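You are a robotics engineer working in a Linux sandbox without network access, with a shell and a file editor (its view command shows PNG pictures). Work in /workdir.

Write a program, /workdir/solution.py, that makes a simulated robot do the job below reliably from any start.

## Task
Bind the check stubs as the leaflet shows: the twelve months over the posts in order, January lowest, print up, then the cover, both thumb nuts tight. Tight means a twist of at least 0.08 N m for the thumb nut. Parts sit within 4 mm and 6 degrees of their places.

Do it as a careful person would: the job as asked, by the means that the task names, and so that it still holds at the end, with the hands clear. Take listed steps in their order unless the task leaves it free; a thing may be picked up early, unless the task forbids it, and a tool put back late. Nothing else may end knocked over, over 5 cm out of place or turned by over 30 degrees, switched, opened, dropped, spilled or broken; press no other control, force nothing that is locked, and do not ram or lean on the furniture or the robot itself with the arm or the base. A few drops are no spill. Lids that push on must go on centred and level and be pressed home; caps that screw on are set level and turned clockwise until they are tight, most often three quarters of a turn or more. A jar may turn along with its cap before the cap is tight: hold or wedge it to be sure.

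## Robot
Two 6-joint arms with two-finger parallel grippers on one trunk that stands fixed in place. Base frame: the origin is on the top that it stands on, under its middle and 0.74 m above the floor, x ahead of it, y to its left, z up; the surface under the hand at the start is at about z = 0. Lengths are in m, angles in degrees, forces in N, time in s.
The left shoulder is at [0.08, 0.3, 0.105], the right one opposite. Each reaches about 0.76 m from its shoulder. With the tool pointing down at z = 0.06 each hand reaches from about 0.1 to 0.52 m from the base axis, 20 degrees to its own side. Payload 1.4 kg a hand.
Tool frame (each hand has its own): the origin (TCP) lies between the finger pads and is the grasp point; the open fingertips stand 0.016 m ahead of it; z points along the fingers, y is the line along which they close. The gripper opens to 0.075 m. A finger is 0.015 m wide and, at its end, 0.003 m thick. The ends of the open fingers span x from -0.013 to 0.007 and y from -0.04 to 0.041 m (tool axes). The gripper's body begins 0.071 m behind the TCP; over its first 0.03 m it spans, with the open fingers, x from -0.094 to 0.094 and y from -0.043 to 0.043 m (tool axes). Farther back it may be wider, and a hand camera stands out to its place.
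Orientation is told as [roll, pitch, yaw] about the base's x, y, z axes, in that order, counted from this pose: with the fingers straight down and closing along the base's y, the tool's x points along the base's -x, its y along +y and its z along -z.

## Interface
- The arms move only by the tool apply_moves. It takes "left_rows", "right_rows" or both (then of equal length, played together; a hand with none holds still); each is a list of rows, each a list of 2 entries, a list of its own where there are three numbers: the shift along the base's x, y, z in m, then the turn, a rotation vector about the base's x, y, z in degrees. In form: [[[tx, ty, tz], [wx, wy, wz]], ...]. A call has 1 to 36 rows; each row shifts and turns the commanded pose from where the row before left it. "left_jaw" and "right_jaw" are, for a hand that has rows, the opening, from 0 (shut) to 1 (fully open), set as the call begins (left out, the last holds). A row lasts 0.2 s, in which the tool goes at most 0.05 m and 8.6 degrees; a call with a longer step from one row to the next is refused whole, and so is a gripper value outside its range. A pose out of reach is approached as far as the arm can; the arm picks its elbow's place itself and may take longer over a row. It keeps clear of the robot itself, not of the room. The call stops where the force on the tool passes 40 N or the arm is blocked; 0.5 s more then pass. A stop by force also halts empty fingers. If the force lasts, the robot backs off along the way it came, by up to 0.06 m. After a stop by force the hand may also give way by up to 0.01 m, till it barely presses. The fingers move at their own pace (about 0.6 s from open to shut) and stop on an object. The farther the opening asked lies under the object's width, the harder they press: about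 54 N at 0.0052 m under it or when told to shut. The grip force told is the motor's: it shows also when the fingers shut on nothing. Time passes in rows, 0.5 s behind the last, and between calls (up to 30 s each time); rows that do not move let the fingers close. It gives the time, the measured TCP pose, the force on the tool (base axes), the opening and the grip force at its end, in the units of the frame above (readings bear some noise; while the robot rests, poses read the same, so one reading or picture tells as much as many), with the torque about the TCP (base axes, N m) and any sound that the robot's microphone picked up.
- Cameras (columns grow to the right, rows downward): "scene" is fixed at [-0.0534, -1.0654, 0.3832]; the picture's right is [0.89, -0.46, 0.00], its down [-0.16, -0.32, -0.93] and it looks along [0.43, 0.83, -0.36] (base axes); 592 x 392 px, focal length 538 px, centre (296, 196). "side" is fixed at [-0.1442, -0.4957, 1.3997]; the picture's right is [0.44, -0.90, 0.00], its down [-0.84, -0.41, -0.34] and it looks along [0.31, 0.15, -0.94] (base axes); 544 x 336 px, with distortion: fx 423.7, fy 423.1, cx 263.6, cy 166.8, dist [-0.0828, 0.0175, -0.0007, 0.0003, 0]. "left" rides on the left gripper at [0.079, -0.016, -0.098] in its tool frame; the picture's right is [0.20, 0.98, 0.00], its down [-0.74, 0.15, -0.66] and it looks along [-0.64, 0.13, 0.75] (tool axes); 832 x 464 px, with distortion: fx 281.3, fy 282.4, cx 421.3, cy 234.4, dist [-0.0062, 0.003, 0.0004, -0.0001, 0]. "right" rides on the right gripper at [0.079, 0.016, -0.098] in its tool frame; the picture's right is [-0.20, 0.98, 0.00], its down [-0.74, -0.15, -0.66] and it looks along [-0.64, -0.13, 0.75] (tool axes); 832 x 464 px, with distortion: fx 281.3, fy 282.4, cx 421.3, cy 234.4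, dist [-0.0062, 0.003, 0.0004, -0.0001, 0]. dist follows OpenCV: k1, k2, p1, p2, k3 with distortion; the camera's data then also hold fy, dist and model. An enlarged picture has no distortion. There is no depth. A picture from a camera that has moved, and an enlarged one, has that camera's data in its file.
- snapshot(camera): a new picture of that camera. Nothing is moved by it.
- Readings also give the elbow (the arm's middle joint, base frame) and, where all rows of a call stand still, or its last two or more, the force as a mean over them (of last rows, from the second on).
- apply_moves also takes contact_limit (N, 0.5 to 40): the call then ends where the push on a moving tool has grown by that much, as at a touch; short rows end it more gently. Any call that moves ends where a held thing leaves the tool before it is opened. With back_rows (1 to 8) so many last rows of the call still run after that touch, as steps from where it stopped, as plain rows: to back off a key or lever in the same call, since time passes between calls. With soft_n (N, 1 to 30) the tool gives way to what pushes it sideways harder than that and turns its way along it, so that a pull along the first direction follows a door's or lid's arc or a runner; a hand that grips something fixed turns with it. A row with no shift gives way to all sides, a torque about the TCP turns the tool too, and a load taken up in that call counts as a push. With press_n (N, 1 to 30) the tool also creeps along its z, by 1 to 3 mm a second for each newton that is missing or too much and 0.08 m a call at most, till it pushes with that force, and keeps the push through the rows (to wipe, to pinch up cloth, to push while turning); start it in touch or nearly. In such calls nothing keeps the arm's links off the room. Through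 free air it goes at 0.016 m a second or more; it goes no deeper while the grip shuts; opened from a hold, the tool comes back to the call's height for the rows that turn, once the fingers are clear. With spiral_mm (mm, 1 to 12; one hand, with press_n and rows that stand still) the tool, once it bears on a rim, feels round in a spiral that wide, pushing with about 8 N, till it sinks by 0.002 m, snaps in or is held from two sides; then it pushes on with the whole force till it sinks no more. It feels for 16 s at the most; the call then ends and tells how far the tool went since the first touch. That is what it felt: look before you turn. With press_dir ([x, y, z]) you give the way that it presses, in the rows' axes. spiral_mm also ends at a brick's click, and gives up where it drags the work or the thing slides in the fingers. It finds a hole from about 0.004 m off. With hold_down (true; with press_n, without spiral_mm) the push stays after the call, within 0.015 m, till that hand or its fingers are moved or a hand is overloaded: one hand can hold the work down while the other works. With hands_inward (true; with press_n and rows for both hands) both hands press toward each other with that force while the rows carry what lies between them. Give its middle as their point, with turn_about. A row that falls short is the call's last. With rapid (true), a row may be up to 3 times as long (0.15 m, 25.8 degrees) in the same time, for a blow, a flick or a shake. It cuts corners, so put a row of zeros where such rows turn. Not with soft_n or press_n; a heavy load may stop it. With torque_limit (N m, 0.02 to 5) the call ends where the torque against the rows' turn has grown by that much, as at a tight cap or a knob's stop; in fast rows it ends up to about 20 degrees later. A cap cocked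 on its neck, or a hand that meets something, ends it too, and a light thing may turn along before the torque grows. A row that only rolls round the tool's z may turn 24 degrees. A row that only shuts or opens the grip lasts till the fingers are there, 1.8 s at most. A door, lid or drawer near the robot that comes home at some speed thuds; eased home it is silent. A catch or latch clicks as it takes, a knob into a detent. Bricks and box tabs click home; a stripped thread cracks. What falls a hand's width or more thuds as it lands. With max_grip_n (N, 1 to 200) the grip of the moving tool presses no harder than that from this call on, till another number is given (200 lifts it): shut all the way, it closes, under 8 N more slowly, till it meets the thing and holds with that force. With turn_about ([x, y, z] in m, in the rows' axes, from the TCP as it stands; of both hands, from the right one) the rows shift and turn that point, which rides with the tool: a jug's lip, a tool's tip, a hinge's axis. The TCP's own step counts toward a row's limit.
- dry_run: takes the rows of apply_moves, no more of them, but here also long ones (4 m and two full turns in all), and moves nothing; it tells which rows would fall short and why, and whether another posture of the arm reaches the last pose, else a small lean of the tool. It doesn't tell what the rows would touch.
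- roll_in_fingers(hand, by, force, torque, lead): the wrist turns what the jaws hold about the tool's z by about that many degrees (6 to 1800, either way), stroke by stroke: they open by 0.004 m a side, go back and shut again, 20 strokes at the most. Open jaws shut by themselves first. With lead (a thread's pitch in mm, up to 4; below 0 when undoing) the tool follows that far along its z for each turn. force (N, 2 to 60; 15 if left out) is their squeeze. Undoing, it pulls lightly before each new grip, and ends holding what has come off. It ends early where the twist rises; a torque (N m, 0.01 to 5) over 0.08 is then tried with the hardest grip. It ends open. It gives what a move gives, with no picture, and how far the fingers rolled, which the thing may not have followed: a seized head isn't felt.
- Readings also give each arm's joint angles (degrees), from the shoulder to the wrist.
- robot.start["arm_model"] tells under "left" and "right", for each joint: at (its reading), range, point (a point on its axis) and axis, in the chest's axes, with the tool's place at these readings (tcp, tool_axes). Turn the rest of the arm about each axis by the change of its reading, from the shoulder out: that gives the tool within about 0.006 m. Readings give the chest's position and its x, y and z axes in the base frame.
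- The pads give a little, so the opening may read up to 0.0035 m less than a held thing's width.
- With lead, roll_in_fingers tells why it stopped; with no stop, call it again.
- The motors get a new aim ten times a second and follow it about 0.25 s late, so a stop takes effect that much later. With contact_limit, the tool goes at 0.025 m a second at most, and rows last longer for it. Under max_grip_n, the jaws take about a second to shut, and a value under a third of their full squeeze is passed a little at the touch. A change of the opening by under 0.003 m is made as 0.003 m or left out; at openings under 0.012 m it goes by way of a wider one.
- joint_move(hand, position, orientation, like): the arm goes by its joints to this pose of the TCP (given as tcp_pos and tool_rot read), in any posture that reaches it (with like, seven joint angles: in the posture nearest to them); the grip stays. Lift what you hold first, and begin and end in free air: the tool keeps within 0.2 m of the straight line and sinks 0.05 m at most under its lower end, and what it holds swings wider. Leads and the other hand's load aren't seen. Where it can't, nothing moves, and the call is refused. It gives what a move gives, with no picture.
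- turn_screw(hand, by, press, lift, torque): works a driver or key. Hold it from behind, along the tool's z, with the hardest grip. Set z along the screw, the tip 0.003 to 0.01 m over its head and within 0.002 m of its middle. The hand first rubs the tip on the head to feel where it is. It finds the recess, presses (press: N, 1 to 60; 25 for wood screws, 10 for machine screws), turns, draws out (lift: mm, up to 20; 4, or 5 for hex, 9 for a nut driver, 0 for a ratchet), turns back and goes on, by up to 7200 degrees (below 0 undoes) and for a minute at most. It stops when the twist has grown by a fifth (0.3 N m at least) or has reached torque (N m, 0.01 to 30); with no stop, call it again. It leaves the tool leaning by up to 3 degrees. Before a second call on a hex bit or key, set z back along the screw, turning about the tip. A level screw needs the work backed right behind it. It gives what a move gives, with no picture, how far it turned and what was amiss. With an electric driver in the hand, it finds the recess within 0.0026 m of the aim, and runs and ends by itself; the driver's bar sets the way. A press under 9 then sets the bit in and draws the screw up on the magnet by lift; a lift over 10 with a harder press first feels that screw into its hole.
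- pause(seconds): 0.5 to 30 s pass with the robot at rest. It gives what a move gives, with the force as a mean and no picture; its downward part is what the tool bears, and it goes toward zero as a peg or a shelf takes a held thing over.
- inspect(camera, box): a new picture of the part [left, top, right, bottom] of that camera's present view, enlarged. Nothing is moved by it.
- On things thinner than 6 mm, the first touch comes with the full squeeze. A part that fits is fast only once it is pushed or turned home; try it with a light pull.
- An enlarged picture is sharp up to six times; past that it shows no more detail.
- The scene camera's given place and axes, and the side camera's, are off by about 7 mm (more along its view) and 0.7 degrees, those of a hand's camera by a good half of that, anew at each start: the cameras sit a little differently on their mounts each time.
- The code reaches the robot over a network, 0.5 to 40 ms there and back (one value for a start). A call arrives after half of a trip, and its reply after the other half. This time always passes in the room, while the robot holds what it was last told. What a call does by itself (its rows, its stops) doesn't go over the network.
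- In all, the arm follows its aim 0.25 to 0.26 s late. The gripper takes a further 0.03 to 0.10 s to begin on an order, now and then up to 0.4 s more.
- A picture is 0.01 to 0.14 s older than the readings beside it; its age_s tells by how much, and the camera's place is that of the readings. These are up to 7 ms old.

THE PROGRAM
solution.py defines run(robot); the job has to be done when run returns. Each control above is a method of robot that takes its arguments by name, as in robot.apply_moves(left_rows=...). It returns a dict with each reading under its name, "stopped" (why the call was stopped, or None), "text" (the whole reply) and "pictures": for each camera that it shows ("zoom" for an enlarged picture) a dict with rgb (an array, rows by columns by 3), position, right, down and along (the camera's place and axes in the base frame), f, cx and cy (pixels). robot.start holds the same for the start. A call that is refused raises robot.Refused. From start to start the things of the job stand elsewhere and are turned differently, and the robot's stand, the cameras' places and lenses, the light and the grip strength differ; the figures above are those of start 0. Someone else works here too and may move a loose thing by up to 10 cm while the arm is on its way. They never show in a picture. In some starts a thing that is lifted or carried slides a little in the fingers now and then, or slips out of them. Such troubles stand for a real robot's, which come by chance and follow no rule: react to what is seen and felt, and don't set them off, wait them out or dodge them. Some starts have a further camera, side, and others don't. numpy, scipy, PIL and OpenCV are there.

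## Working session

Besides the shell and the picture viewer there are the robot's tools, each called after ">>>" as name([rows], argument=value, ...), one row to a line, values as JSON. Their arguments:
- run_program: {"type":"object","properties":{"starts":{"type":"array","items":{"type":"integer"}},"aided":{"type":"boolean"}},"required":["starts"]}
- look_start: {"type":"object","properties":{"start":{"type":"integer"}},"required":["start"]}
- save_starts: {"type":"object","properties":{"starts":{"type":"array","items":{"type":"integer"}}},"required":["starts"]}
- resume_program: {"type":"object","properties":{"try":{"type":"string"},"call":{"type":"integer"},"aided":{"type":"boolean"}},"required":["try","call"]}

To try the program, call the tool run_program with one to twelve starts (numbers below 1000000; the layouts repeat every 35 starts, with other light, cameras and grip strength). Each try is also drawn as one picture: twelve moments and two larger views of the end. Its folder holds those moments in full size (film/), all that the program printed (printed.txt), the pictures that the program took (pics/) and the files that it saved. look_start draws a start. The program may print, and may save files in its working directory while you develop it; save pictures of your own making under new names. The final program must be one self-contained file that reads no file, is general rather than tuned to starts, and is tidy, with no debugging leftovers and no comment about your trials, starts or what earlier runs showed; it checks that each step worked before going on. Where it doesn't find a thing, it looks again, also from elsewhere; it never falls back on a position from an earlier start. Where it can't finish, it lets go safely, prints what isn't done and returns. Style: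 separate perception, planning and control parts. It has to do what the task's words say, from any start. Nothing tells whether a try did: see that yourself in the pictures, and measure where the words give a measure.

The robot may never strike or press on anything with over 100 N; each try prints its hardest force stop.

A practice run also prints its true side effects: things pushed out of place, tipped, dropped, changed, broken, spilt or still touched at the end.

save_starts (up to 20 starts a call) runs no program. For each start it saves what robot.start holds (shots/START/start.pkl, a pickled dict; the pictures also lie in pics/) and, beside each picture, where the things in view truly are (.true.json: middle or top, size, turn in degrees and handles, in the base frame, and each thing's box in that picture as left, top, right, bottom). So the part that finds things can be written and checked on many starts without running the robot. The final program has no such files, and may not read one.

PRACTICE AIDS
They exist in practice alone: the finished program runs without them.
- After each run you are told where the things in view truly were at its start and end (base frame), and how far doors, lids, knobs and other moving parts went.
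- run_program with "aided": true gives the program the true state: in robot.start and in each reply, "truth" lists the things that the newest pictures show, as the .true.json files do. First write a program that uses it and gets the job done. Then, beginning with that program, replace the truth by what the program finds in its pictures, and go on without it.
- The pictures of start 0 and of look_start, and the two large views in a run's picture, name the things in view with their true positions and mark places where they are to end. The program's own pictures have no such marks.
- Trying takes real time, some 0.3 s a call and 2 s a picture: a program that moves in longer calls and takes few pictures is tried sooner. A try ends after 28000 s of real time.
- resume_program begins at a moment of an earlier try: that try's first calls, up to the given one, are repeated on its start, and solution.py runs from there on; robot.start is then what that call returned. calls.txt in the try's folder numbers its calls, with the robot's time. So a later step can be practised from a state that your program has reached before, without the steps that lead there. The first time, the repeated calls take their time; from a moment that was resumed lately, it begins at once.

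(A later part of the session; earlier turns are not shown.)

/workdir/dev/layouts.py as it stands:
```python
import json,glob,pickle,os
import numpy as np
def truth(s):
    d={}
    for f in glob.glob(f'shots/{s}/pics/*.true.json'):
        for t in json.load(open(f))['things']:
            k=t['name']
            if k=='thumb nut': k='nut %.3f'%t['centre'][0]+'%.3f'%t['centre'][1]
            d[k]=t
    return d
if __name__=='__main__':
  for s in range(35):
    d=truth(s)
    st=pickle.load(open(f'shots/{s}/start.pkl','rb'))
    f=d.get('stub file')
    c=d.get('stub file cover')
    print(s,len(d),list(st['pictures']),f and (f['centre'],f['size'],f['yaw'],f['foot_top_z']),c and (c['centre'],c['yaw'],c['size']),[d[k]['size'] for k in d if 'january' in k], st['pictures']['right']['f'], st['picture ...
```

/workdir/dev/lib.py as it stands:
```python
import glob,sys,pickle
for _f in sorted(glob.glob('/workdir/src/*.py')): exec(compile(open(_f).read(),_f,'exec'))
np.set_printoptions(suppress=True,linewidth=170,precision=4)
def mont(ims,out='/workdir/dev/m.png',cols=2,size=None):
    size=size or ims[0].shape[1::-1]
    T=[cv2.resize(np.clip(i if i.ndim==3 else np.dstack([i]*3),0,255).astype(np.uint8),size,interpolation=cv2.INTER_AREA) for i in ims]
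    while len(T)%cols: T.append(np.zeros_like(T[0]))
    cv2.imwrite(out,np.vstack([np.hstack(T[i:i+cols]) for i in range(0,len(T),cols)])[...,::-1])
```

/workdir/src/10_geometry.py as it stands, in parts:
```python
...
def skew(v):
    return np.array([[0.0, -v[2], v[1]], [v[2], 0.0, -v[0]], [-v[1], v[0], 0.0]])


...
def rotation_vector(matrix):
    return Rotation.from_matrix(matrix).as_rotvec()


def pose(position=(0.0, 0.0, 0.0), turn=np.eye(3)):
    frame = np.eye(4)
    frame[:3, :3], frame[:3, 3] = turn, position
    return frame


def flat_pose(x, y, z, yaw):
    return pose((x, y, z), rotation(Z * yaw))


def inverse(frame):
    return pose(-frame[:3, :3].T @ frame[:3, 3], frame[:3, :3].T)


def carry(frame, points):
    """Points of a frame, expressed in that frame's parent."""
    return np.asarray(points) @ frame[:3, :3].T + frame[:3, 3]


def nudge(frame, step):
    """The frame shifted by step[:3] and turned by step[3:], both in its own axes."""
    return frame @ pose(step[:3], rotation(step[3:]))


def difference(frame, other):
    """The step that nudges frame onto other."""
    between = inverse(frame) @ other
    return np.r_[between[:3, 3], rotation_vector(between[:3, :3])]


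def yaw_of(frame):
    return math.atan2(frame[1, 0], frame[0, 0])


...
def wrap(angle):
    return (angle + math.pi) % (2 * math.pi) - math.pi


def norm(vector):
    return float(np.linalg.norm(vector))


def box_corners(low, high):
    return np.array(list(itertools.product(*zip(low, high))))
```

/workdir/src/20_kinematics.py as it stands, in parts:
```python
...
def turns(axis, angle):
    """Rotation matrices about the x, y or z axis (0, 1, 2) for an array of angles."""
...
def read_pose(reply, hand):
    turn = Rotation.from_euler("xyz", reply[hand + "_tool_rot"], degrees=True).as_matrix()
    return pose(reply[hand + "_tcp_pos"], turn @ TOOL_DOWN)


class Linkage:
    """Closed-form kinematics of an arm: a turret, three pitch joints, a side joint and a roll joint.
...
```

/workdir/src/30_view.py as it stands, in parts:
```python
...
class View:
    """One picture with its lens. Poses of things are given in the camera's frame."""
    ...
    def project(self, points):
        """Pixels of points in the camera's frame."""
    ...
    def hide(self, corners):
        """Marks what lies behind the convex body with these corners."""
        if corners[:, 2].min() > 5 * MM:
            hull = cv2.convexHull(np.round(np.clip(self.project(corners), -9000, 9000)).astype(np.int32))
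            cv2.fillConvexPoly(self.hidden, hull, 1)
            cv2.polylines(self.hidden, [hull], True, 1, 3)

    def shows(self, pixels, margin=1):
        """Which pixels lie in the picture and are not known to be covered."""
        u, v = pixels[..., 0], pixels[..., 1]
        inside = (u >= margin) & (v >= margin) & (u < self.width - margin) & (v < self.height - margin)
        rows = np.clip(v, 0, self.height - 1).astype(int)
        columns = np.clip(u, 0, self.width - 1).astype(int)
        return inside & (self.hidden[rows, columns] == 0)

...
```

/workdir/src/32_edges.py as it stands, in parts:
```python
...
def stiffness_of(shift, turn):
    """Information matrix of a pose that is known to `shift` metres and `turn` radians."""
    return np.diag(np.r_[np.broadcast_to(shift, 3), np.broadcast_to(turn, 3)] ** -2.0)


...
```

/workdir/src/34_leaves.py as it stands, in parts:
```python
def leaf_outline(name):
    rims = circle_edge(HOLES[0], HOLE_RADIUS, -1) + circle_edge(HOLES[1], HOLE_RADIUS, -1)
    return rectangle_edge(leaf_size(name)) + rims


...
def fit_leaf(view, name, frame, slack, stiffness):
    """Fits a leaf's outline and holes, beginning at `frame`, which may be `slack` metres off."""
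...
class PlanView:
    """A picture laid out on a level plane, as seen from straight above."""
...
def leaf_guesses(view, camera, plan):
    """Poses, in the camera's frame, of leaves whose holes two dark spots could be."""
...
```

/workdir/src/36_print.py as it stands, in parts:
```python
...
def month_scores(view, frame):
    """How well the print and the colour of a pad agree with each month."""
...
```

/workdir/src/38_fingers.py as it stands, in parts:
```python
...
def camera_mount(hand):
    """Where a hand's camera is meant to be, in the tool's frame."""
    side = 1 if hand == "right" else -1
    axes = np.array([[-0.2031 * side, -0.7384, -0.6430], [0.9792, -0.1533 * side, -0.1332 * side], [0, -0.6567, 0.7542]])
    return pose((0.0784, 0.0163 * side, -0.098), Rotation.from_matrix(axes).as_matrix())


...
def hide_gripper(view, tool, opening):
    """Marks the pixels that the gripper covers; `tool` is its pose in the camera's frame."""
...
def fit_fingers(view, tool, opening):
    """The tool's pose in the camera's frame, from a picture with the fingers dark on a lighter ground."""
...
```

View /workdir/dev/m.png

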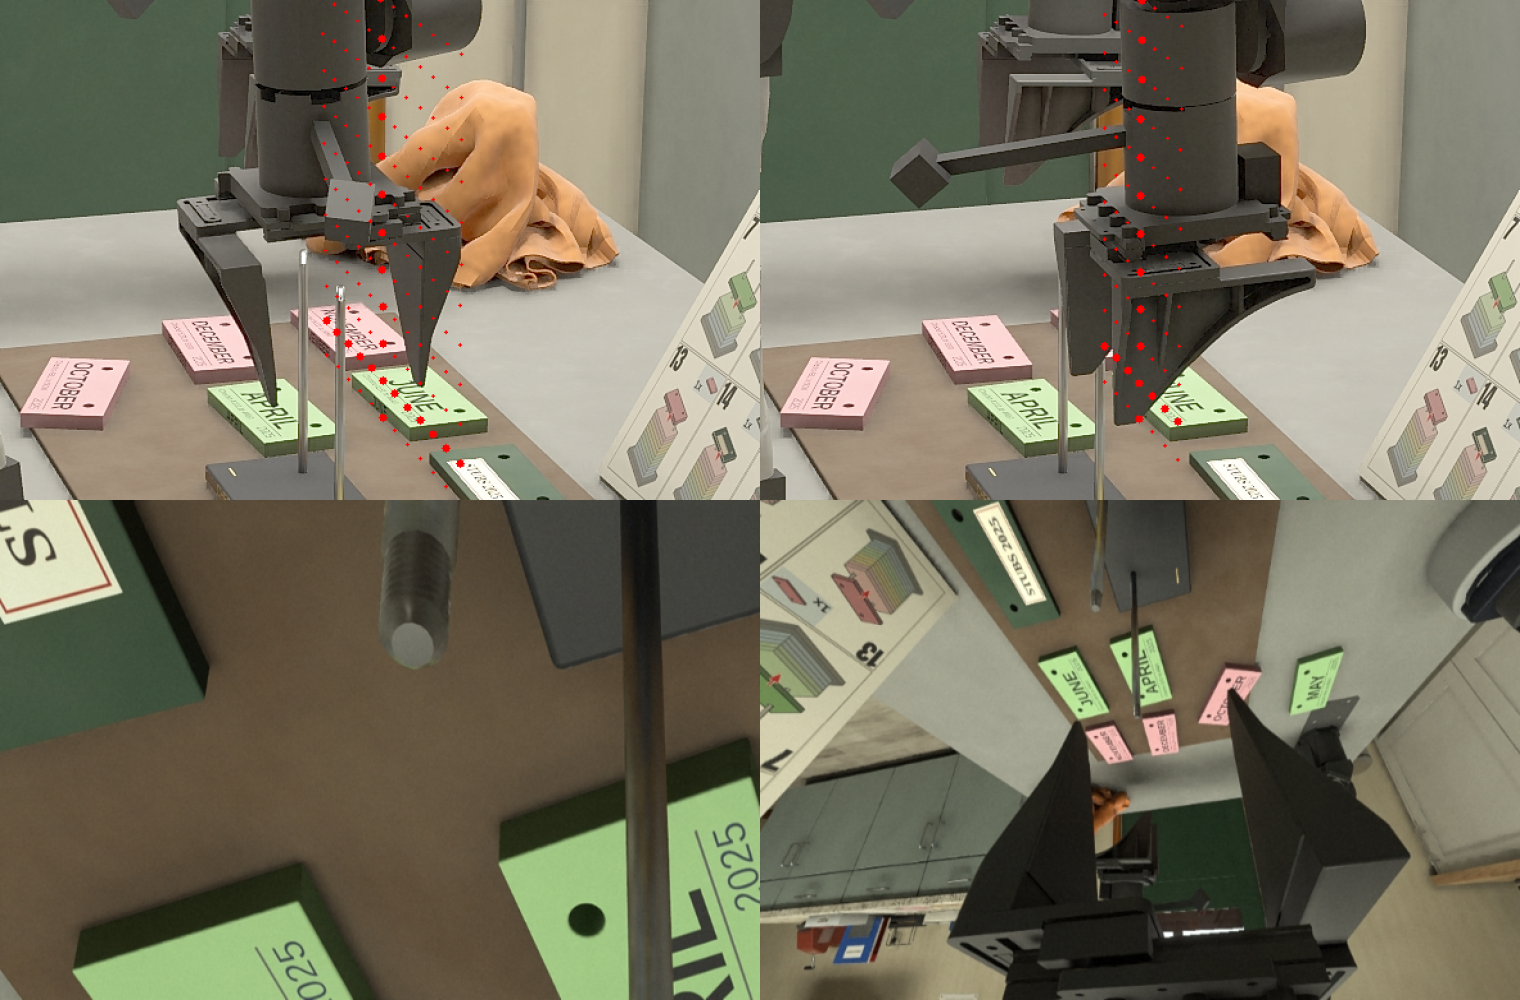

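```bash
cd /workdir; cat > src/22_model.py <<'E'
class ArmModel:
    """A linkage with its errors, so that it relates joint readings to the tool's true pose.

    The errors are: joint offsets, joint drift, flex under gravity, the turret's backlash, a shift of the foot.
    """
    OFFSETS, DRIFT, FLEX, BACKLASH, SHIFT = slice(0, 6), slice(6, 12), slice(12, 16), 16, slice(17, 20)
    TYPICAL = np.r_[np.zeros(12), np.array([0.15, 0.15, 0.6, 0.6]) * DEG, -0.1 * DEG, np.zeros(3)]
    DRIFT_SPREAD = np.array([0.12, 0.08, 0.1, 0.15, 0.15, 0.25]) * DEG
    SPREAD = np.r_[np.full(6, 2 * DEG), DRIFT_SPREAD, np.array([0.1, 0.1, 0.4, 0.4]) * DEG, 0.07 * DEG, np.full(3, 6 * MM)]
    WEIGHTS = np.array([12.7, 9.8, 8.3, 5.9])

    def __init__(self, start, hand):
        self.linkage = Linkage(start, hand)
        self.errors = self.TYPICAL.copy()
        self.mount = camera_mount(hand)
        self.slack = 0.0

    def gravity(self, q):
        """Torques of the arm's own weight on the three pitch joints and the side joint."""
        chain, tool = self.linkage.skeleton(q)
        hand = tool[..., :3, 3] + tool[..., :3, :3] @ np.array([-0.04, 0.0, -0.09])
        centres = np.stack([(chain[..., 0, :] + chain[..., 1, :]) / 2, (chain[..., 1, :] + chain[..., 2, :]) / 2,
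                            chain[..., 3, :], hand], -2)
        turret = turns(2, q[..., 0])
        centres, chain = centres @ turret, chain @ turret
        torques = [(centres[..., j:, 0] - chain[..., j:j + 1, 0]) @ self.WEIGHTS[j:] for j in range(3)]
        aside = centres[..., 3, 1] - chain[..., 3, 1]
        torques.append(-aside * self.WEIGHTS[3] * np.cos(q[..., 1:4].sum(-1)))
        return np.stack(torques, -1)

    def basis(self, q):
        """How the true joint angles depend on the errors."""
        basis = np.zeros(q.shape + (len(self.errors),))
        basis[..., self.OFFSETS] = basis[..., self.DRIFT] = np.eye(6)
        basis[..., 1:5, self.FLEX] = self.gravity(q)[..., None] * np.eye(4)
        basis[..., 0, self.BACKLASH] = self.slack
        return basis

    def skeleton(self, q):
        chain, tool = self.linkage.skeleton(q + self.basis(q) @ self.errors)
        tool[..., :3, 3] += self.errors[self.SHIFT]
        return chain + self.errors[self.SHIFT], tool

    def forward(self, q):
        return self.skeleton(q)[1]

    def joints(self, tool):
        """The readings at which the tool truly has this pose."""
        true = self.linkage.joints(pose(-self.errors[self.SHIFT]) @ tool)
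        rough = true - self.basis(true) @ self.errors
        return true - self.basis(rough) @ self.errors

    def margin(self, tool):
        return self.linkage.margin(self.joints(tool))

    def camera_slopes(self, q):
        """The camera's pose, and how it is nudged by the errors and by a nudge of its mount."""
        camera, *varied = self.forward(q + np.vstack([np.zeros(6), 1e-5 * np.eye(6)])) @ self.mount
        slopes = np.array([difference(camera, other) for other in varied]).T / 1e-5 @ self.basis(q)
        slopes[:3, self.SHIFT] = camera[:3, :3].T
        return camera, np.hstack([slopes, np.eye(6)])
E
cat > src/40_belief.py <<'E'
def adjoint(frame):
    """Turns a nudge of a frame's parent into the nudge that the frame gets from it."""
    back = inverse(frame)
    matrix = np.zeros((6, 6))
    matrix[:3, :3] = matrix[3:, 3:] = back[:3, :3]
    matrix[:3, 3:] = skew(back[:3, 3]) @ back[:3, :3]
    return matrix


class Belief:
    """An extended Kalman filter over the arms' errors, the cameras' mounts and the poses of things."""
    ARM_SIZE = len(ArmModel.SPREAD) + 6
    NOISE_FLOOR = np.diag(np.r_[np.full(3, 0.1 * MM), np.full(3, 0.05 * DEG)] ** 2)

    def __init__(self, models):
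        self.models = models
        self.things = {}
        self.slots = {hand: np.arange(self.ARM_SIZE) + k * self.ARM_SIZE for k, hand in enumerate(models)}
        spread = np.r_[ArmModel.SPREAD, np.array([3.0, 3.0, 6.0]) * MM, np.full(3, 0.4 * DEG)]
        self.covariance = np.diag(np.tile(spread, len(models)) ** 2)

    def place(self, name, frame, spread):
        """Begins afresh with a thing: it is at `frame`, give or take `spread` in its own axes."""
        if name not in self.slots:
            self.slots[name] = len(self.covariance) + np.arange(6)
            self.covariance = np.pad(self.covariance, (0, 6))
        self.things[name] = frame
        self.covariance[self.slots[name]] = 0
        self.covariance[:, self.slots[name]] = 0
        self.loosen(name, spread)

    def loosen(self, name, spread):
        self.covariance[self.slots[name], self.slots[name]] += np.square(spread)

    def spread(self, name):
        return np.sqrt(self.covariance[self.slots[name], self.slots[name]])

    def moved(self, hand, path):
        """An arm has gone along a path of joint readings: its backlash shifts and its drift is drawn anew."""
        model, steps = self.models[hand], np.diff(path, axis=0)
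        for step in steps[:, 0]:
            model.slack = float(np.clip(model.slack + step / (0.1 * DEG), -1, 1))
        kept = np.exp(-np.minimum(np.abs(steps).sum(0), 2 * DEG) / (15 * DEG) - norm(path[-1] - path[0]) / (50 * DEG))
        slots = self.slots[hand][ArmModel.DRIFT]
        model.errors[ArmModel.DRIFT] *= kept
        self.covariance[slots] *= kept[:, None]
        self.covariance[:, slots] *= kept
        self.covariance[slots, slots] += (1 - kept ** 2) * ArmModel.DRIFT_SPREAD ** 2

    def prediction(self, hand, q, name):
        """A thing's pose in a hand camera's frame, and how it is nudged by the state."""
        camera, camera_slopes = self.models[hand].camera_slopes(q)
        frame = inverse(camera) @ self.things[name]
        slopes = np.zeros((6, len(self.covariance)))
        slopes[:, self.slots[hand]] = -adjoint(frame) @ camera_slopes
        slopes[:, self.slots[name]] = np.eye(6)
        return frame, slopes

    def expect(self, hand, q, name):
        """A thing's pose in a hand camera's frame, and the covariance of that."""
        frame, slopes = self.prediction(hand, q, name)
        return frame, slopes @ self.covariance @ slopes.T + self.NOISE_FLOOR

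    def surprise(self, hand, q, name, fit):
        """The squared Mahalanobis distance of a fit from what was expected."""
        frame, covariance = self.expect(hand, q, name)
        miss = difference(frame, fit.frame)
        return float(miss @ np.linalg.solve(np.eye(6) + fit.information @ covariance, fit.information @ miss))

    def see(self, hand, q, name, fit):
        frame, slopes = self.prediction(hand, q, name)
        self.update(slopes, difference(frame, fit.frame), fit.information)

    def see_fingers(self, hand, fit):
        tool = inverse(self.models[hand].mount)
        slopes = np.zeros((6, len(self.covariance)))
        slopes[:, self.slots[hand][-6:]] = -adjoint(tool)
        self.update(slopes, difference(tool, fit.frame), fit.information)

    def know(self, name, frame, information):
        """Takes in what is known of a thing's pose from elsewhere than a picture."""
        slopes = np.zeros((6, len(self.covariance)))
        slopes[:, self.slots[name]] = np.eye(6)
        self.update(slopes, difference(self.things[name], frame), information)

    def update(self, slopes, miss, information):
        shared = self.covariance @ slopes.T
        gain = shared @ np.linalg.solve(np.eye(6) + information @ (slopes @ shared + self.NOISE_FLOOR), information)
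        step = gain @ miss
        self.covariance -= gain @ shared.T
        self.covariance = (self.covariance + self.covariance.T) / 2
        for hand, model in self.models.items():
            model.errors += step[self.slots[hand][:-6]]
            model.mount = nudge(model.mount, step[self.slots[hand][-6:]])
        for name, frame in self.things.items():
            self.things[name] = nudge(frame, step[self.slots[name]])
E
cd dev; cat > t19.py <<'E'
from lib import *
import time
from layouts import truth as tr
import os; os.chdir('/workdir'); TR=tr(13)
L=pickle.load(open('/workdir/runs/006_start48/log.pkl','rb')); st=pickle.load(open('/workdir/shots/13/start.pkl','rb'))
try: F=pickle.load(open('/tmp/f19.pkl','rb'))
except Exception:
    F=[]
    for l in L:
        if l['cam']!='right' or l['box']: continue
        v=View(l['pic']); ff=fit_fingers(v,inverse(camera_mount('right')),l['read']['right_width']) if len(F)<5 else None
        hide_gripper(v,(ff or F[0][2]).frame,l['read']['right_width']); obs={}
        for g in leaf_guesses(v,v.told,PlanView(v,v.told,.016)):
            f=fit_leaf(v,'X',g,5*MM,stiffness_of(20*MM,6*DEG))
            if f.support>.8:
                sc=month_scores(v,f.frame)
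                if sc.max()>.7: obs[MONTHS[sc.argmax()]]=(f.frame,f.information)
        F.append((l['tag'],l['read'],ff,obs))
    pickle.dump([(a,b,c and (c.frame,c.information,c.support),d) for a,b,c,d in F],open('/tmp/f19.pkl','wb')); F=pickle.load(open('/tmp/f19.pkl','rb'))
m=ArmModel(st,'right'); B=Belief({'right':m}); q0=None; S=[]
for k,(tag,r,ff,obs) in enumerate(F):
    q=m.linkage.joints(read_pose(r,'right'))
    if q0 is not None: B.moved('right',np.array([q0,q]))
    q0=q
    if k==0: B.see_fingers('right',Fit(*ff,0))
    if ff: print('mount',(difference(camera_mount('right'),inverse(ff[0]))*[1e3,1e3,1e3,57,57,57]).round(2),round(ff[2],2))
    before=m.forward(q); su=[]
    for n,(fr,inf) in obs.items():
        f=Fit(fr,inf,1,0)
        if n not in B.things:
            w=m.forward(q)@m.mount@fr; B.place(n,flat_pose(w[0,3],w[1,3],.015,yaw_of(w)),[.05,.05,.003,2*DEG,2*DEG,.3])
        su.append(B.surprise('right',q,n,f)); B.see('right',q,n,f)
    d=difference(before,m.forward(q))*[1e3,1e3,1e3,57,57,57]; S.append((tag,d,su))
    if k<8 or k%6==0: print(k,tag,d.round(1),np.round(su,0))
for t in set(s[0] for s in S): print(t,np.std([d for a,d,_ in S[8:] if a==t] or [[0]*6],0).round(2),np.mean([x for a,_,su in S[8:] if a==t for x in su] or [0]))
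print((m.errors[:17]/DEG).round(2),m.errors[17:]/MM, difference(camera_mount('right'),m.mount)*[1e3,1e3,1e3,57,57,57])
for n,f in B.things.items(): t=TR[n.lower()+' stub pad']; print(n,((f[:3,3]-t['centre']-[0,0,.005])/MM).round(1),round(wrap(yaw_of(f)-t['yaw']*DEG)/DEG,1),(f[:2,2]/DEG).round(2))
pickle.dump((m.errors,m.mount,B.things,B.slots,B.covariance),open('/workdir/dev/belief48.pkl','wb'))
E
python t19.py
```

```text
mount [ 0.4  -2.69  4.63  0.32  0.17  0.07] 0.99
0 rnd [ -4.7   8.8 -11.7  -2.7  -2.3  -1.1] [1. 0. 0. 0. 0. 0.]
mount [ 0.58 -2.67  4.7   0.34  0.09  0.06] 0.93
1 rnd [ 0.9  3.   0.7 -0.4 -0.6  1.6] [0. 2. 1. 0.]
mount [ 0.42 -2.83  4.7   0.29  0.16  0.06] 0.92
2 rnd [-2.9 -0.5  1.1 -0.  -0.4  0.7] [4. 0. 0.]
mount [ 0.54 -2.69  4.71  0.33  0.12  0.09] 0.94
3 rnd [-9.4 -0.9 -5.5  0.5  0.5  1.3] [ 0. 17. 10.  2.  2.]
mount [ 0.46 -2.77  4.68  0.26  0.15  0.06] 0.87
4 rnd [ 1.4  0.6  2.5  0.2 -0.1 -0.8] [5. 1. 2. 2. 0.]
5 rnd [ 1.7  1.   0.1 -0.2  0.3 -0.4] [5. 4. 3. 1. 3. 1.]
6 rnd [-0.  -1.   0.1  0.  -0.1  0.2] [2. 3. 3. 0. 1.]
7 rnd [-0.3  0.4 -0.2 -0.1 -0.1 -0. ] [1.]
12 rnd [ 0.7 -0.4 -0.   0.   0.2 -0.1] [1. 0. 0. 2.]
18 rnd [ 0.2 -0.4  0.5 -0.   0.   0. ] [2. 2. 4. 1. 1.]
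24 rnd [ 0.7  0.1 -2.   0.5  0.   0. ] [6. 6. 9. 1. 2.]
30 fine [ 0.2 -0.1  0.4  0.   0.2 -0.1] [1. 2. 1. 1.]
36 fine [-0.2  0.   0.   0.  -0.  -0.1] [2. 1. 0. 1.]
42 fine [ 0.2 -0.1 -0.   0.   0.   0. ] [2. 1. 2. 1. 1.]
48 fine [-0.2 -0.1 -0.1  0.  -0.  -0. ] [2. 0. 1. 1. 0.]
54 fine [-0.1  0.2 -0.  -0.  -0.  -0. ] [5. 1. 1. 1.]
60 rnd [ 0.5 -0.1  0.2 -0.   0.1  0.1] [1. 7. 1. 1.]
66 rnd [-0.4  0.4 -0.2  0.  -0.1 -0.1] [0. 1. 2.]
72 roll [-0.   0.1 -0.1 -0.  -0.   0.2] [3. 1.]
78 roll [ 0.1  0.2  0.1 -0.   0.   0.2] [2. 3.]
fine [0.16 0.16 0.13 0.03 0.05 0.05] 1.6289180596016182
rnd [0.38 0.36 0.5  0.12 0.09 0.11] 1.8422594749854844
roll [0.29 0.28 0.12 0.07 0.06 0.11] 3.159640030487899
[ 0.46 -0.19 -0.74 -1.64  1.16  1.72  0.06 -0.   -0.01 -0.03  0.06  0.02  0.05  0.11  0.47  1.19 -0.07] [ 3.5972 -7.7022  1.5783] [ 0.1205 -2.9458  4.2491  0.2292  0.2637  0.0137]
NOVEMBER [ 8.  -6.1 -1.7] 0.4 [ 0.32 -0.01]
DECEMBER [ 8.  -6.5 -1.1] 0.4 [ 0.49 -0.12]
JUNE [ 9.  -6.2 -1.6] 0.4 [0.4  0.07]
APRIL [ 8.9 -6.8 -0.9] 0.4 [0.44 0.03]
SEPTEMBER [10.6 -7.4 -0.4] 0.4 [0.52 0.06]
AUGUST [11.7 -7.1 -1. ] 0.3 [0.37 0.12]
MARCH [10.8 -6.8 -1.3] 0.3 [0.41 0.09]
JANUARY [11.6 -7.7 -0.4] 0.3 [0.6  0.12]
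FEBRUARY [10.5 -8.   0.4] -0.1 [ 0.49 -0.04]
JULY [11.2 -8.5  0.7] -0.1 [0.51 0.12]
MAY [ 7.7 -6.8 -0.2] 0.3 [ 0.29 -0.14]
OCTOBER [ 8.2 -7.4 -0.3] 0.3 [ 0.49 -0.06]
```

```bash
cd /workdir; cat > src/60_arm.py <<'E'
# ================================================================ control

ROW_SHIFT, ROW_TURN, ROWS_PER_CALL = 40 * MM, 7.5 * DEG, 36
STILL = [[0.0, 0.0, 0.0], [0.0, 0.0, 0.0]]


def rows_between(poses):
    shifts = np.diff(poses[:, :3, 3], axis=0)
    spins = rotation_vector(poses[1:, :3, :3] @ np.swapaxes(poses[:-1, :3, :3], 1, 2))
    return np.stack([shifts, spins / DEG], 1)


class Arm:
    """Moves one arm. Paths are arrays of joint readings; poses are true poses, as far as they are known."""

    def __init__(self, robot, hand, belief):
        self.robot, self.hand, self.belief = robot, hand, belief
        self.model = belief.models[hand]
        self.q = self.model.linkage.joints(read_pose(robot.start, hand))
        self.note(robot.start)

    def note(self, reply, passed=()):
        q = self.model.linkage.joints(read_pose(reply, self.hand))
        self.belief.moved(self.hand, np.array([self.q, *passed, q]))
        self.q, self.reply = q, reply
        self.opening = reply[self.hand + "_width"]

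    @property
    def tool(self):
        return self.model.forward(self.q)

    @property
    def camera(self):
        return self.tool @ self.model.mount

    def paced(self, path, pace):
        """The path cut into rows, with a gentle beginning and end."""
        fine = np.vstack([np.linspace(a, b, 12, endpoint=False) for a, b in zip(path, path[1:])] + [path[-1]])
        sizes = np.linalg.norm(rows_between(self.model.linkage.forward(fine)), axis=2) / [ROW_SHIFT, ROW_TURN / DEG]
        marks = np.r_[0, np.cumsum(np.maximum(sizes.max(1), np.abs(np.diff(fine, axis=0)).max(1) / (10 * DEG)))]
        for count in itertools.count(1):
            speeds = np.minimum(1, 0.4 * np.minimum(np.arange(count), np.arange(count)[::-1]) + 0.3)
            if pace * speeds.sum() >= marks[-1]:
                break
        wanted = np.r_[0, np.cumsum(speeds)] / speeds.sum() * marks[-1]
        return np.column_stack([np.interp(wanted, marks, joint) for joint in fine.T])

    def follow(self, path, pace=1.0, **limits):
        """Goes from where the arm is through the postures of the path; tells whether nothing stopped it."""
        path = self.paced(np.array([self.q, *path]), pace)
        rows = rows_between(self.model.linkage.forward(path)).tolist()
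        for first in range(0, len(rows), ROWS_PER_CALL):
            reply = self.robot.apply_moves(**{self.hand + "_rows": rows[first:first + ROWS_PER_CALL]}, **limits)
            cut_short = reply["stopped"] or "out of reach" in reply["text"]
            self.note(reply, () if cut_short else path[first + 1:first + ROWS_PER_CALL][:-3])
            if cut_short:
                return False
        return True

    def line(self, goal, pace=0.5, **limits):
        """Takes the tool straight to a pose."""
        path = self.model.joints(between(self.tool, goal))[1:]
        return not np.isnan(path).any() and self.follow(path, pace, **limits)

    def miss(self, goal):
        """How far the tool is from a pose; a turn counts by what it does at a leaf's holes."""
        step = difference(self.tool, goal)
        return norm(step[:3]) + norm(step[3:]) * 35 * MM

    def settle(self, goal, tolerance=0.8 * MM, attempts=5):
        """Corrects for friction and sag until the tool is at the pose."""
        for _ in range(attempts):
            if self.miss(goal) < tolerance:
                return True
            self.line(goal)
        return self.miss(goal) < tolerance

    def set_jaws(self, opening, force=200):
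        order = {self.hand + "_rows": [STILL], self.hand + "_jaw": float(np.clip(opening / FULL_OPENING, 0, 1))}
        self.note(self.robot.apply_moves(**order, max_grip_n=force))
E
cat >> src/10_geometry.py <<'E'


def between(start, end, shift=8 * MM, turn=3 * DEG):
    """Poses along the straight way from one pose to another, both included."""
    step = difference(start, end)
    count = 1 + math.ceil(max(norm(step[:3]) / shift, norm(step[3:]) / turn, 1))
    return np.array([nudge(start, step * share) for share in np.linspace(0, 1, count)])
E
cat > dev/xp.py <<'E'
# helpers for physics experiments on start 48
import sys; sys.path.insert(0,'/workdir/dev')
from lib import *
import os
from layouts import truth as _tr
_c=os.getcwd(); os.chdir('/workdir'); TR=_tr(13); os.chdir(_c)
ST=pickle.load(open('/workdir/shots/13/start.pkl','rb'))
def grip(s,al,u=0,depth=.0085):
    R=turns(2,0 if s>0 else math.pi)@turns(1,al*DEG)@TOOL_DOWN
    low=(R@np.array([[.0056,0,.017],[-.0052,0,.016]]).T)[2].min()
    return pose([u-(R@[0,0,.012])[0],0,-depth-low],R)
class XP:
    def __init__(s,robot,state=None):
        s.r=robot; s.log=[]; m=s.m=ArmModel(ST,'right'); B=s.B=Belief({'right':m})
        m.errors,m.mount,B.things,B.slots,B.covariance=pickle.load(open(state or '/workdir/dev/belief48.pkl','rb'))
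        if not state:
            for n in B.things:
                t=TR[n.lower()+' stub pad']; B.know(n,flat_pose(*t['centre'][:2],t['foot_top_z'][1],t['yaw']*DEG),stiffness_of([.0005,.0005,.0001],[.05*DEG,.05*DEG,.5*DEG]))
        s.F=flat_pose(.32,-.095,.018,-90*DEG); s.held=None; s.name=None
        if robot: s.a=Arm(robot,'right',B)
    def say(s,tag,goal=None):
        r=s.a.reply; e='' if goal is None else 'err %s %s'%(((s.a.tool-goal)[:3,3]/MM).round(1),(rotation_vector(s.a.tool[:3,:3]@goal[:3,:3].T)/DEG).round(1))
        print(tag,r['clock'],(s.a.tool[:3,3]/MM).round(1),e,'F',r['right_wrist_force'],'w',r['right_width'],r['right_grasp_force'],r.get('stopped') or '',[l[:150] for l in r.get('text','').split('\n') if 'reach' in l or 'ound' in l or 'heard' in l] or '')
    def pic(s,tag,cam='right',box=None):
        r=s.r.snapshot(camera=cam) if box is None else s.r.inspect(camera=cam,box=[int(b) for b in box])
        p=list(r['pictures'].values())[0]; s.log.append(dict(tag=tag,cam=cam,pic=p,read={k:v for k,v in s.a.reply.items() if k not in('pictures','truth')},truth=r.get('truth'),box=box,camera=s.a.camera,held=s.held,q=s.a.q)); return p
    def zoom(s,tag,point,width,cam='right'):
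        v=View(s.r.start['pictures'][cam]) if cam in s.r.start['pictures'] else View(ST['pictures'][cam]); C=s.a.camera if cam=='right' else v.told
        c=v.project(carry(inverse(C),point)); h=width*v.height/v.width; c=np.clip(c,[width/2,h/2],[v.width-width/2,v.height-h/2]); return s.pic(tag,cam,[c[0]-width/2,c[1]-h/2,c[0]+width/2,c[1]+h/2])
    def look(s,tag):
        v=View(s.pic(tag)); hide_gripper(v,inverse(s.m.mount),s.a.opening); out=[]
        if s.held is not None:
            f=fit_leaf(v,s.name,s.held,4*MM,stiffness_of(5*MM,5*DEG)); d=difference(s.held,f.frame); s.held=f.frame; T=s.m.mount@f.frame
            print('  held sup %.2f moved'%f.support,(d*[1e3,1e3,1e3,57,57,57]).round(1),'in tool',(T[:3,3]/MM).round(1),(Rotation.from_matrix(T[:3,:3]@TOOL_DOWN).as_euler('xyz',True)).round(1))
            v.hide(carry(f.frame,box_corners([-.053,-.027,-.011],[.053,.027,0])))
        for n in s.B.things:
            if n==s.name: continue
            fr,cov=s.B.expect('right',s.a.q,n)
            if fr[2,3]<.05 or not v.shows(v.project(fr[:3,3])): continue
            f=fit_leaf(v,n,fr,4*MM,stiffness_of(10*MM,4*DEG))
            if f.support>.75 and f.count>60 and s.B.surprise('right',s.a.q,n,f)<40: s.B.see('right',s.a.q,n,f); out.append(n[:3])
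        print(' ',tag,'saw',*out); s.log[-1].update(camera=s.a.camera,held=s.held)
    def go(s,goal,tag='go',**k):
        q=s.m.joints(goal); assert s.m.linkage.margin(q)>0,(tag,q/DEG); s.a.follow([q],**k); s.say(tag,goal)
    def line(s,goal,tag='line',**k): s.a.line(goal,**k); s.say(tag,goal)
    def settle(s,goal,tol=.8*MM,n=5):
        for i in range(n):
            if s.a.miss(goal)<tol: break
            s.line(goal,'  settle')
    def save(s):
        pickle.dump(s.log,open('log.pkl','wb')); pickle.dump((s.m.errors,s.m.mount,s.B.things,s.B.slots,s.B.covariance),open('state.pkl','wb'))
def up(T,z): return pose(Z*z)@T
if __name__=='__main__':
    x=XP(None); print((x.m.errors[:17]/DEG).round(2),x.m.errors[17:]/MM)
    for sd in(1,-1):
        for al in(-45,-30,-15,0,15,30):
            G=grip(sd,al); print(sd,al,[round(x.m.margin(x.F@pose((0,0,.147+h))@G)/DEG) for h in(.02,.005,-.07)],[n[:3] for n in MONTHS if min(x.m.margin(up(x.B.things[n]@G,h)) for h in(0,.03))>2*DEG])
E
cd dev; python xp.py
```

```text
[ 0.13 -0.34 -0.97 -1.72  1.23  1.72  0.03 -0.02 -0.02 -0.02 -0.1   0.    0.04  0.14  0.48  0.81 -0.07] [-8.5873  1.1556  0.4808]
1 -45 [-180, -51, -28] ['JAN', 'FEB', 'AUG']
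1 -30 [-36, -31, -18] ['JAN', 'FEB', 'MAR', 'AUG', 'SEP']
1 -15 [-20, -16, -9] ['JAN', 'FEB', 'MAR', 'AUG', 'SEP']
1 0 [-6, -2, -1] ['JAN', 'FEB', 'MAR', 'JUL', 'AUG', 'SEP']
1 15 [5, 6, 6] ['JAN', 'FEB', 'MAR', 'JUL', 'AUG', 'SEP']
1 30 [12, 12, 12] ['JAN', 'FEB', 'MAR', 'JUL', 'AUG', 'SEP']
-1 -45 [21, 25, 42] ['MAR', 'APR', 'MAY', 'JUN', 'JUL', 'SEP', 'OCT', 'DEC']
-1 -30 [12, 15, 32] ['MAR', 'APR', 'MAY', 'JUN', 'JUL', 'AUG', 'SEP', 'OCT', 'DEC']
-1 -15 [1, 5, 23] ['JAN', 'MAR', 'APR', 'MAY', 'JUL', 'AUG', 'SEP', 'OCT']
-1 0 [-10, -6, 12] ['JAN', 'MAR', 'JUL', 'AUG', 'SEP']
-1 15 [-25, -19, 0] ['JAN', 'MAR', 'JUL', 'AUG', 'SEP']
-1 30 [-180, -36, -14] ['JAN', 'MAR', 'JUL', 'AUG', 'SEP']
```

```bash
cd /workdir; cat > solution.py <<'E'
import sys; sys.path.insert(0,'/workdir/dev')
from xp import *
def pick(x,name,G,force=20):
    x.a.set_jaws(64*MM)
    x.go(up(x.B.things[name]@G,.04),'pre'); x.look('pre')
    g=up(x.B.things[name]@G,.014); x.line(g); x.settle(g,1.5*MM); x.look('near')
    g=x.B.things[name]@G; x.line(g); x.settle(g,1*MM,3); x.look('down')
    x.a.set_jaws(0,force); x.say('shut'); x.name=name; x.held=inverse(x.a.camera)@x.B.things[name]; x.look('shut')
    x.line(up(x.a.tool,.04),'lift'); x.look('lift')
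def run(robot):
    x=XP(robot)
    try:
        pick(x,'JANUARY',grip(-1,-25))
        at=lambda h,dx=0,dy=0: x.F@pose((dx,dy,.147+h))@inverse(x.m.mount@x.held)
        x.go(at(.02,.15),'via'); x.line(at(.02),'over',pace=1); x.look('over'); x.zoom('overz',carry(x.F,[0,.014,.137]),330)
        x.line(at(.012,0,-.02)); x.look('side'); x.zoom('sidez',carry(x.F,[0,.014,.137]),330)
        x.line(at(.008)); x.settle(at(.006)); x.look('hover'); x.settle(at(.004)); x.zoom('hoverz',carry(x.F,[0,.014,.137]),330); x.zoom('scene',carry(x.F,[0,.014,.12]),140,'scene')
        x.line(at(-.012),'thread',contact_limit=8); x.look('thread'); x.zoom('threadz',carry(x.F,[0,.014,.137]),330)
        x.line(at(-.055),'lower',contact_limit=10); x.look('lower'); x.zoom('scene',carry(x.F,[0,.014,.08]),170,'scene')
        x.a.set_jaws(64*MM); x.say('open'); x.held=None; x.look('open'); x.zoom('scene',carry(x.F,[0,.014,.08]),170,'scene')
        x.line(up(x.a.tool,.08),'rise'); x.look('after'); x.zoom('scene',carry(x.F,[0,.014,.08]),170,'scene')
    finally: x.save()
E
```

```text
(no output)
```

>>> run_program(starts=[48], aided=true)

```text
start 48: the program crashed; ended at 13 s after 14 calls; force stops 0; side effects: sf january is still touched; picture: runs/008_start48/film.png
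truly, at the start (base frame, m): stub file middle [0.32, -0.095, 0.081], turned -90.0 degrees; january stub pad middle [0.35, -0.378, 0.011], turned -88.0 degrees; february stub pad middle [0.234, -0.277, 0.011], turned -10.0 degrees; march stub pad middle [0.445, -0.242, 0.011], turned -90.0 degrees; april stub pad middle [0.35, 0.052, 0.011], turned -86.0 degrees; may stub pad middle [0.115, 0.148, 0.005], turned -83.0 degrees; june stub pad middle [0.445, 0.052, 0.011], turned -88.0 degrees; july stub pad middle [0.215, -0.384, 0.011], turned 95.0 degrees; august stub pad middle [0.445, -0.378, 0.011], turned -90.0 degrees; september stub pad middle [0.35, -0.242, 0.011], turned -86.0 degrees; october stub pad middle [0.242, 0.13, 0.011], turned -113.0 degrees; november stub pad middle [0.445, 0.188, 0.011], turned -88.0 degrees; december stub pad middle [0.35, 0.188, 0.011], turned -93.0 degrees; stub file cover middle [0.445, -0.095, 0.01], turned -92.0 degrees; thumb nut middle [0.211, -0.172, 0.013], turned -175.0 degrees; thumb nut middle [0.247, -0.157, 0.013], turned -102.0 degrees
truly, at the end (base frame, m): stub file middle [0.32, -0.095, 0.081], turned -90.0 degrees; january stub pad middle [0.35, -0.379, 0.05], turned -88.0 degrees; february stub pad middle [0.234, -0.277, 0.011], turned -10.0 degrees; march stub pad middle [0.445, -0.242, 0.011], turned -90.0 degrees; april stub pad middle [0.35, 0.052, 0.011], turned -86.0 degrees; may stub pad middle [0.115, 0.148, 0.005], turned -83.0 degrees; june stub pad middle [0.445, 0.052, 0.011], turned -88.0 degrees; july stub pad middle [0.215, -0.384, 0.011], turned 94.0 degrees; august stub pad middle [0.445, -0.378, 0.011], turned -90.0 degrees; september stub pad middle [0.35, -0.242, 0.011], turned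 -86.0 degrees; october stub pad middle [0.242, 0.13, 0.011], turned -113.0 degrees; november stub pad middle [0.445, 0.188, 0.011], turned -88.0 degrees; december stub pad middle [0.35, 0.188, 0.011], turned -93.0 degrees; stub file cover middle [0.445, -0.095, 0.01], turned -92.0 degrees; thumb nut middle [0.211, -0.172, 0.013], turned -175.0 degrees; thumb nut middle [0.247, -0.157, 0.013], turned -102.0 degrees
pre 4.7 [ 350.1 -384.    63.9] err [-0.4 -0.3 -1.3] [-0.2  0.2 -0.1] F [0.9, -0.6, 0.2] w 0.064 0.2  
  pre saw NOV JUN APR SEP AUG FEB JUL
line 6.0 [ 349.7 -384.    42.1] err [-0.7 -0.4  2.8] [-0.2 -0.1 -0. ] F [-2.9, 1.5, -0.9] w 0.064 0.2  
  settle 6.7 [ 350.3 -384.2   39.6] err [-0.1 -0.5  0.3] [-0.2 -0.1 -0. ] F [-2.4, 0.4, -0.3] w 0.064 0.0  
  near saw APR SEP AUG FEB JUL
line 7.9 [ 350.5 -382.9   24.3] err [ 0.   0.8 -0.9] [0.3 0.  0.3] F [-0.7, 0.8, 0.3] w 0.064 0.0  
  settle 8.6 [ 350.8 -383.5   24.3] err [ 0.4  0.1 -0.9] [ 0.3  0.1 -0. ] F [2.9, 0.0, -0.2] w 0.064 0.0  
  settle 9.3 [ 350.6 -383.7   24.6] err [ 0.2 -0.  -0.7] [ 0.1 -0.1 -0.1] F [-0.2, 0.1, 0.8] w 0.064 0.0  
  down saw APR SEP AUG FEB JUL
shut 11.2 [ 350.4 -383.8   25.3]  F [-2.0, 1.0, 0.8] w 0.0511 15.6  
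  held sup 0.34 moved [ 0.7 -0.9 -1.7 -0.9 -2.9  1.5] in tool [ 0.5  0.9 11.8] [  1.7 -28.  178.2]
  shut saw APR SEP AUG FEB JUL
lift 13.0 [ 349.9 -384.7   64. ] err [-0.7 -0.9 -1.3] [-0.2  0.4 -0.1] F [-3.6, 1.7, -1.1] w 0.0511 15.9  
  held sup 0.42 moved [ 0.6  0.3 -0.9  2.2 -1.5 -0.9] in tool [ 1.5  0.6 12.4] [ -1.  -29.5 179.2]
  lift saw NOV JUN APR SEP AUG FEB JUL
Traceback (most recent call last):
  File "solution.py", line 15, in run
    x.go(at(.02,.15),'via'); x.line(at(.02),'over',pace=1); x.look('over'); x.zoom('overz',carry(x.F,[0,.014,.137]),330)
    ~~~~^^^^^^^^^^^^^^^^^^^
  File "/workdir/dev/xp.py", line 44, in go
    q=s.m.joints(goal); assert s.m.linkage.margin(q)>0,(tag,q/DEG); s.a.follow([q],**k); s.say(tag,goal)
                               ^^^^^^^^^^^^^^^^^^^^^^^
AssertionError: ('via', array([  0.8632,   2.3667,  86.2216,  94.0794, -30.8954, -89.622 ]))
```

```bash
cd /workdir/dev; cat > show.py <<'E'
from lib import *
# show.py RUN idx... : pictures with the held leaf's outline and the post tips drawn in
L=pickle.load(open('/workdir/runs/'+[r for r in sorted(__import__('os').listdir('/workdir/runs')) if r.startswith(sys.argv[1])][0]+'/log.pkl','rb'))
if len(sys.argv)==2: print([(i,l['tag']) for i,l in enumerate(L)]); sys.exit()
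ims=[]; F=flat_pose(.32,-.095,.018,-90*DEG)
for i in sys.argv[2:]:
    l=L[int(i)]; v=View(l['pic']); im=np.clip((v.rgb/255)**.75*255,0,255).astype(np.uint8).copy()
    if l['cam']=='right':
        if l['held'] is not None:
            for p in v.project(carry(l['held'],leaf_outline('X').points[::3])): cv2.circle(im,tuple(int(round(a)) for a in p),1,(255,0,0),-1)
        for p in v.project(carry(inverse(l['camera'])@F,np.vstack([HOLES+[0,0,.137],HOLES]))): cv2.circle(im,tuple(int(round(a)) for a in p),2,(0,255,255),-1)
    cv2.putText(im,l['tag'],(5,20),0,.7,(255,255,0),2); ims.append(im)
mont(ims,size=(760,424))
E
python show.py 008 0 2 3 4
```

```text
(no output)
```

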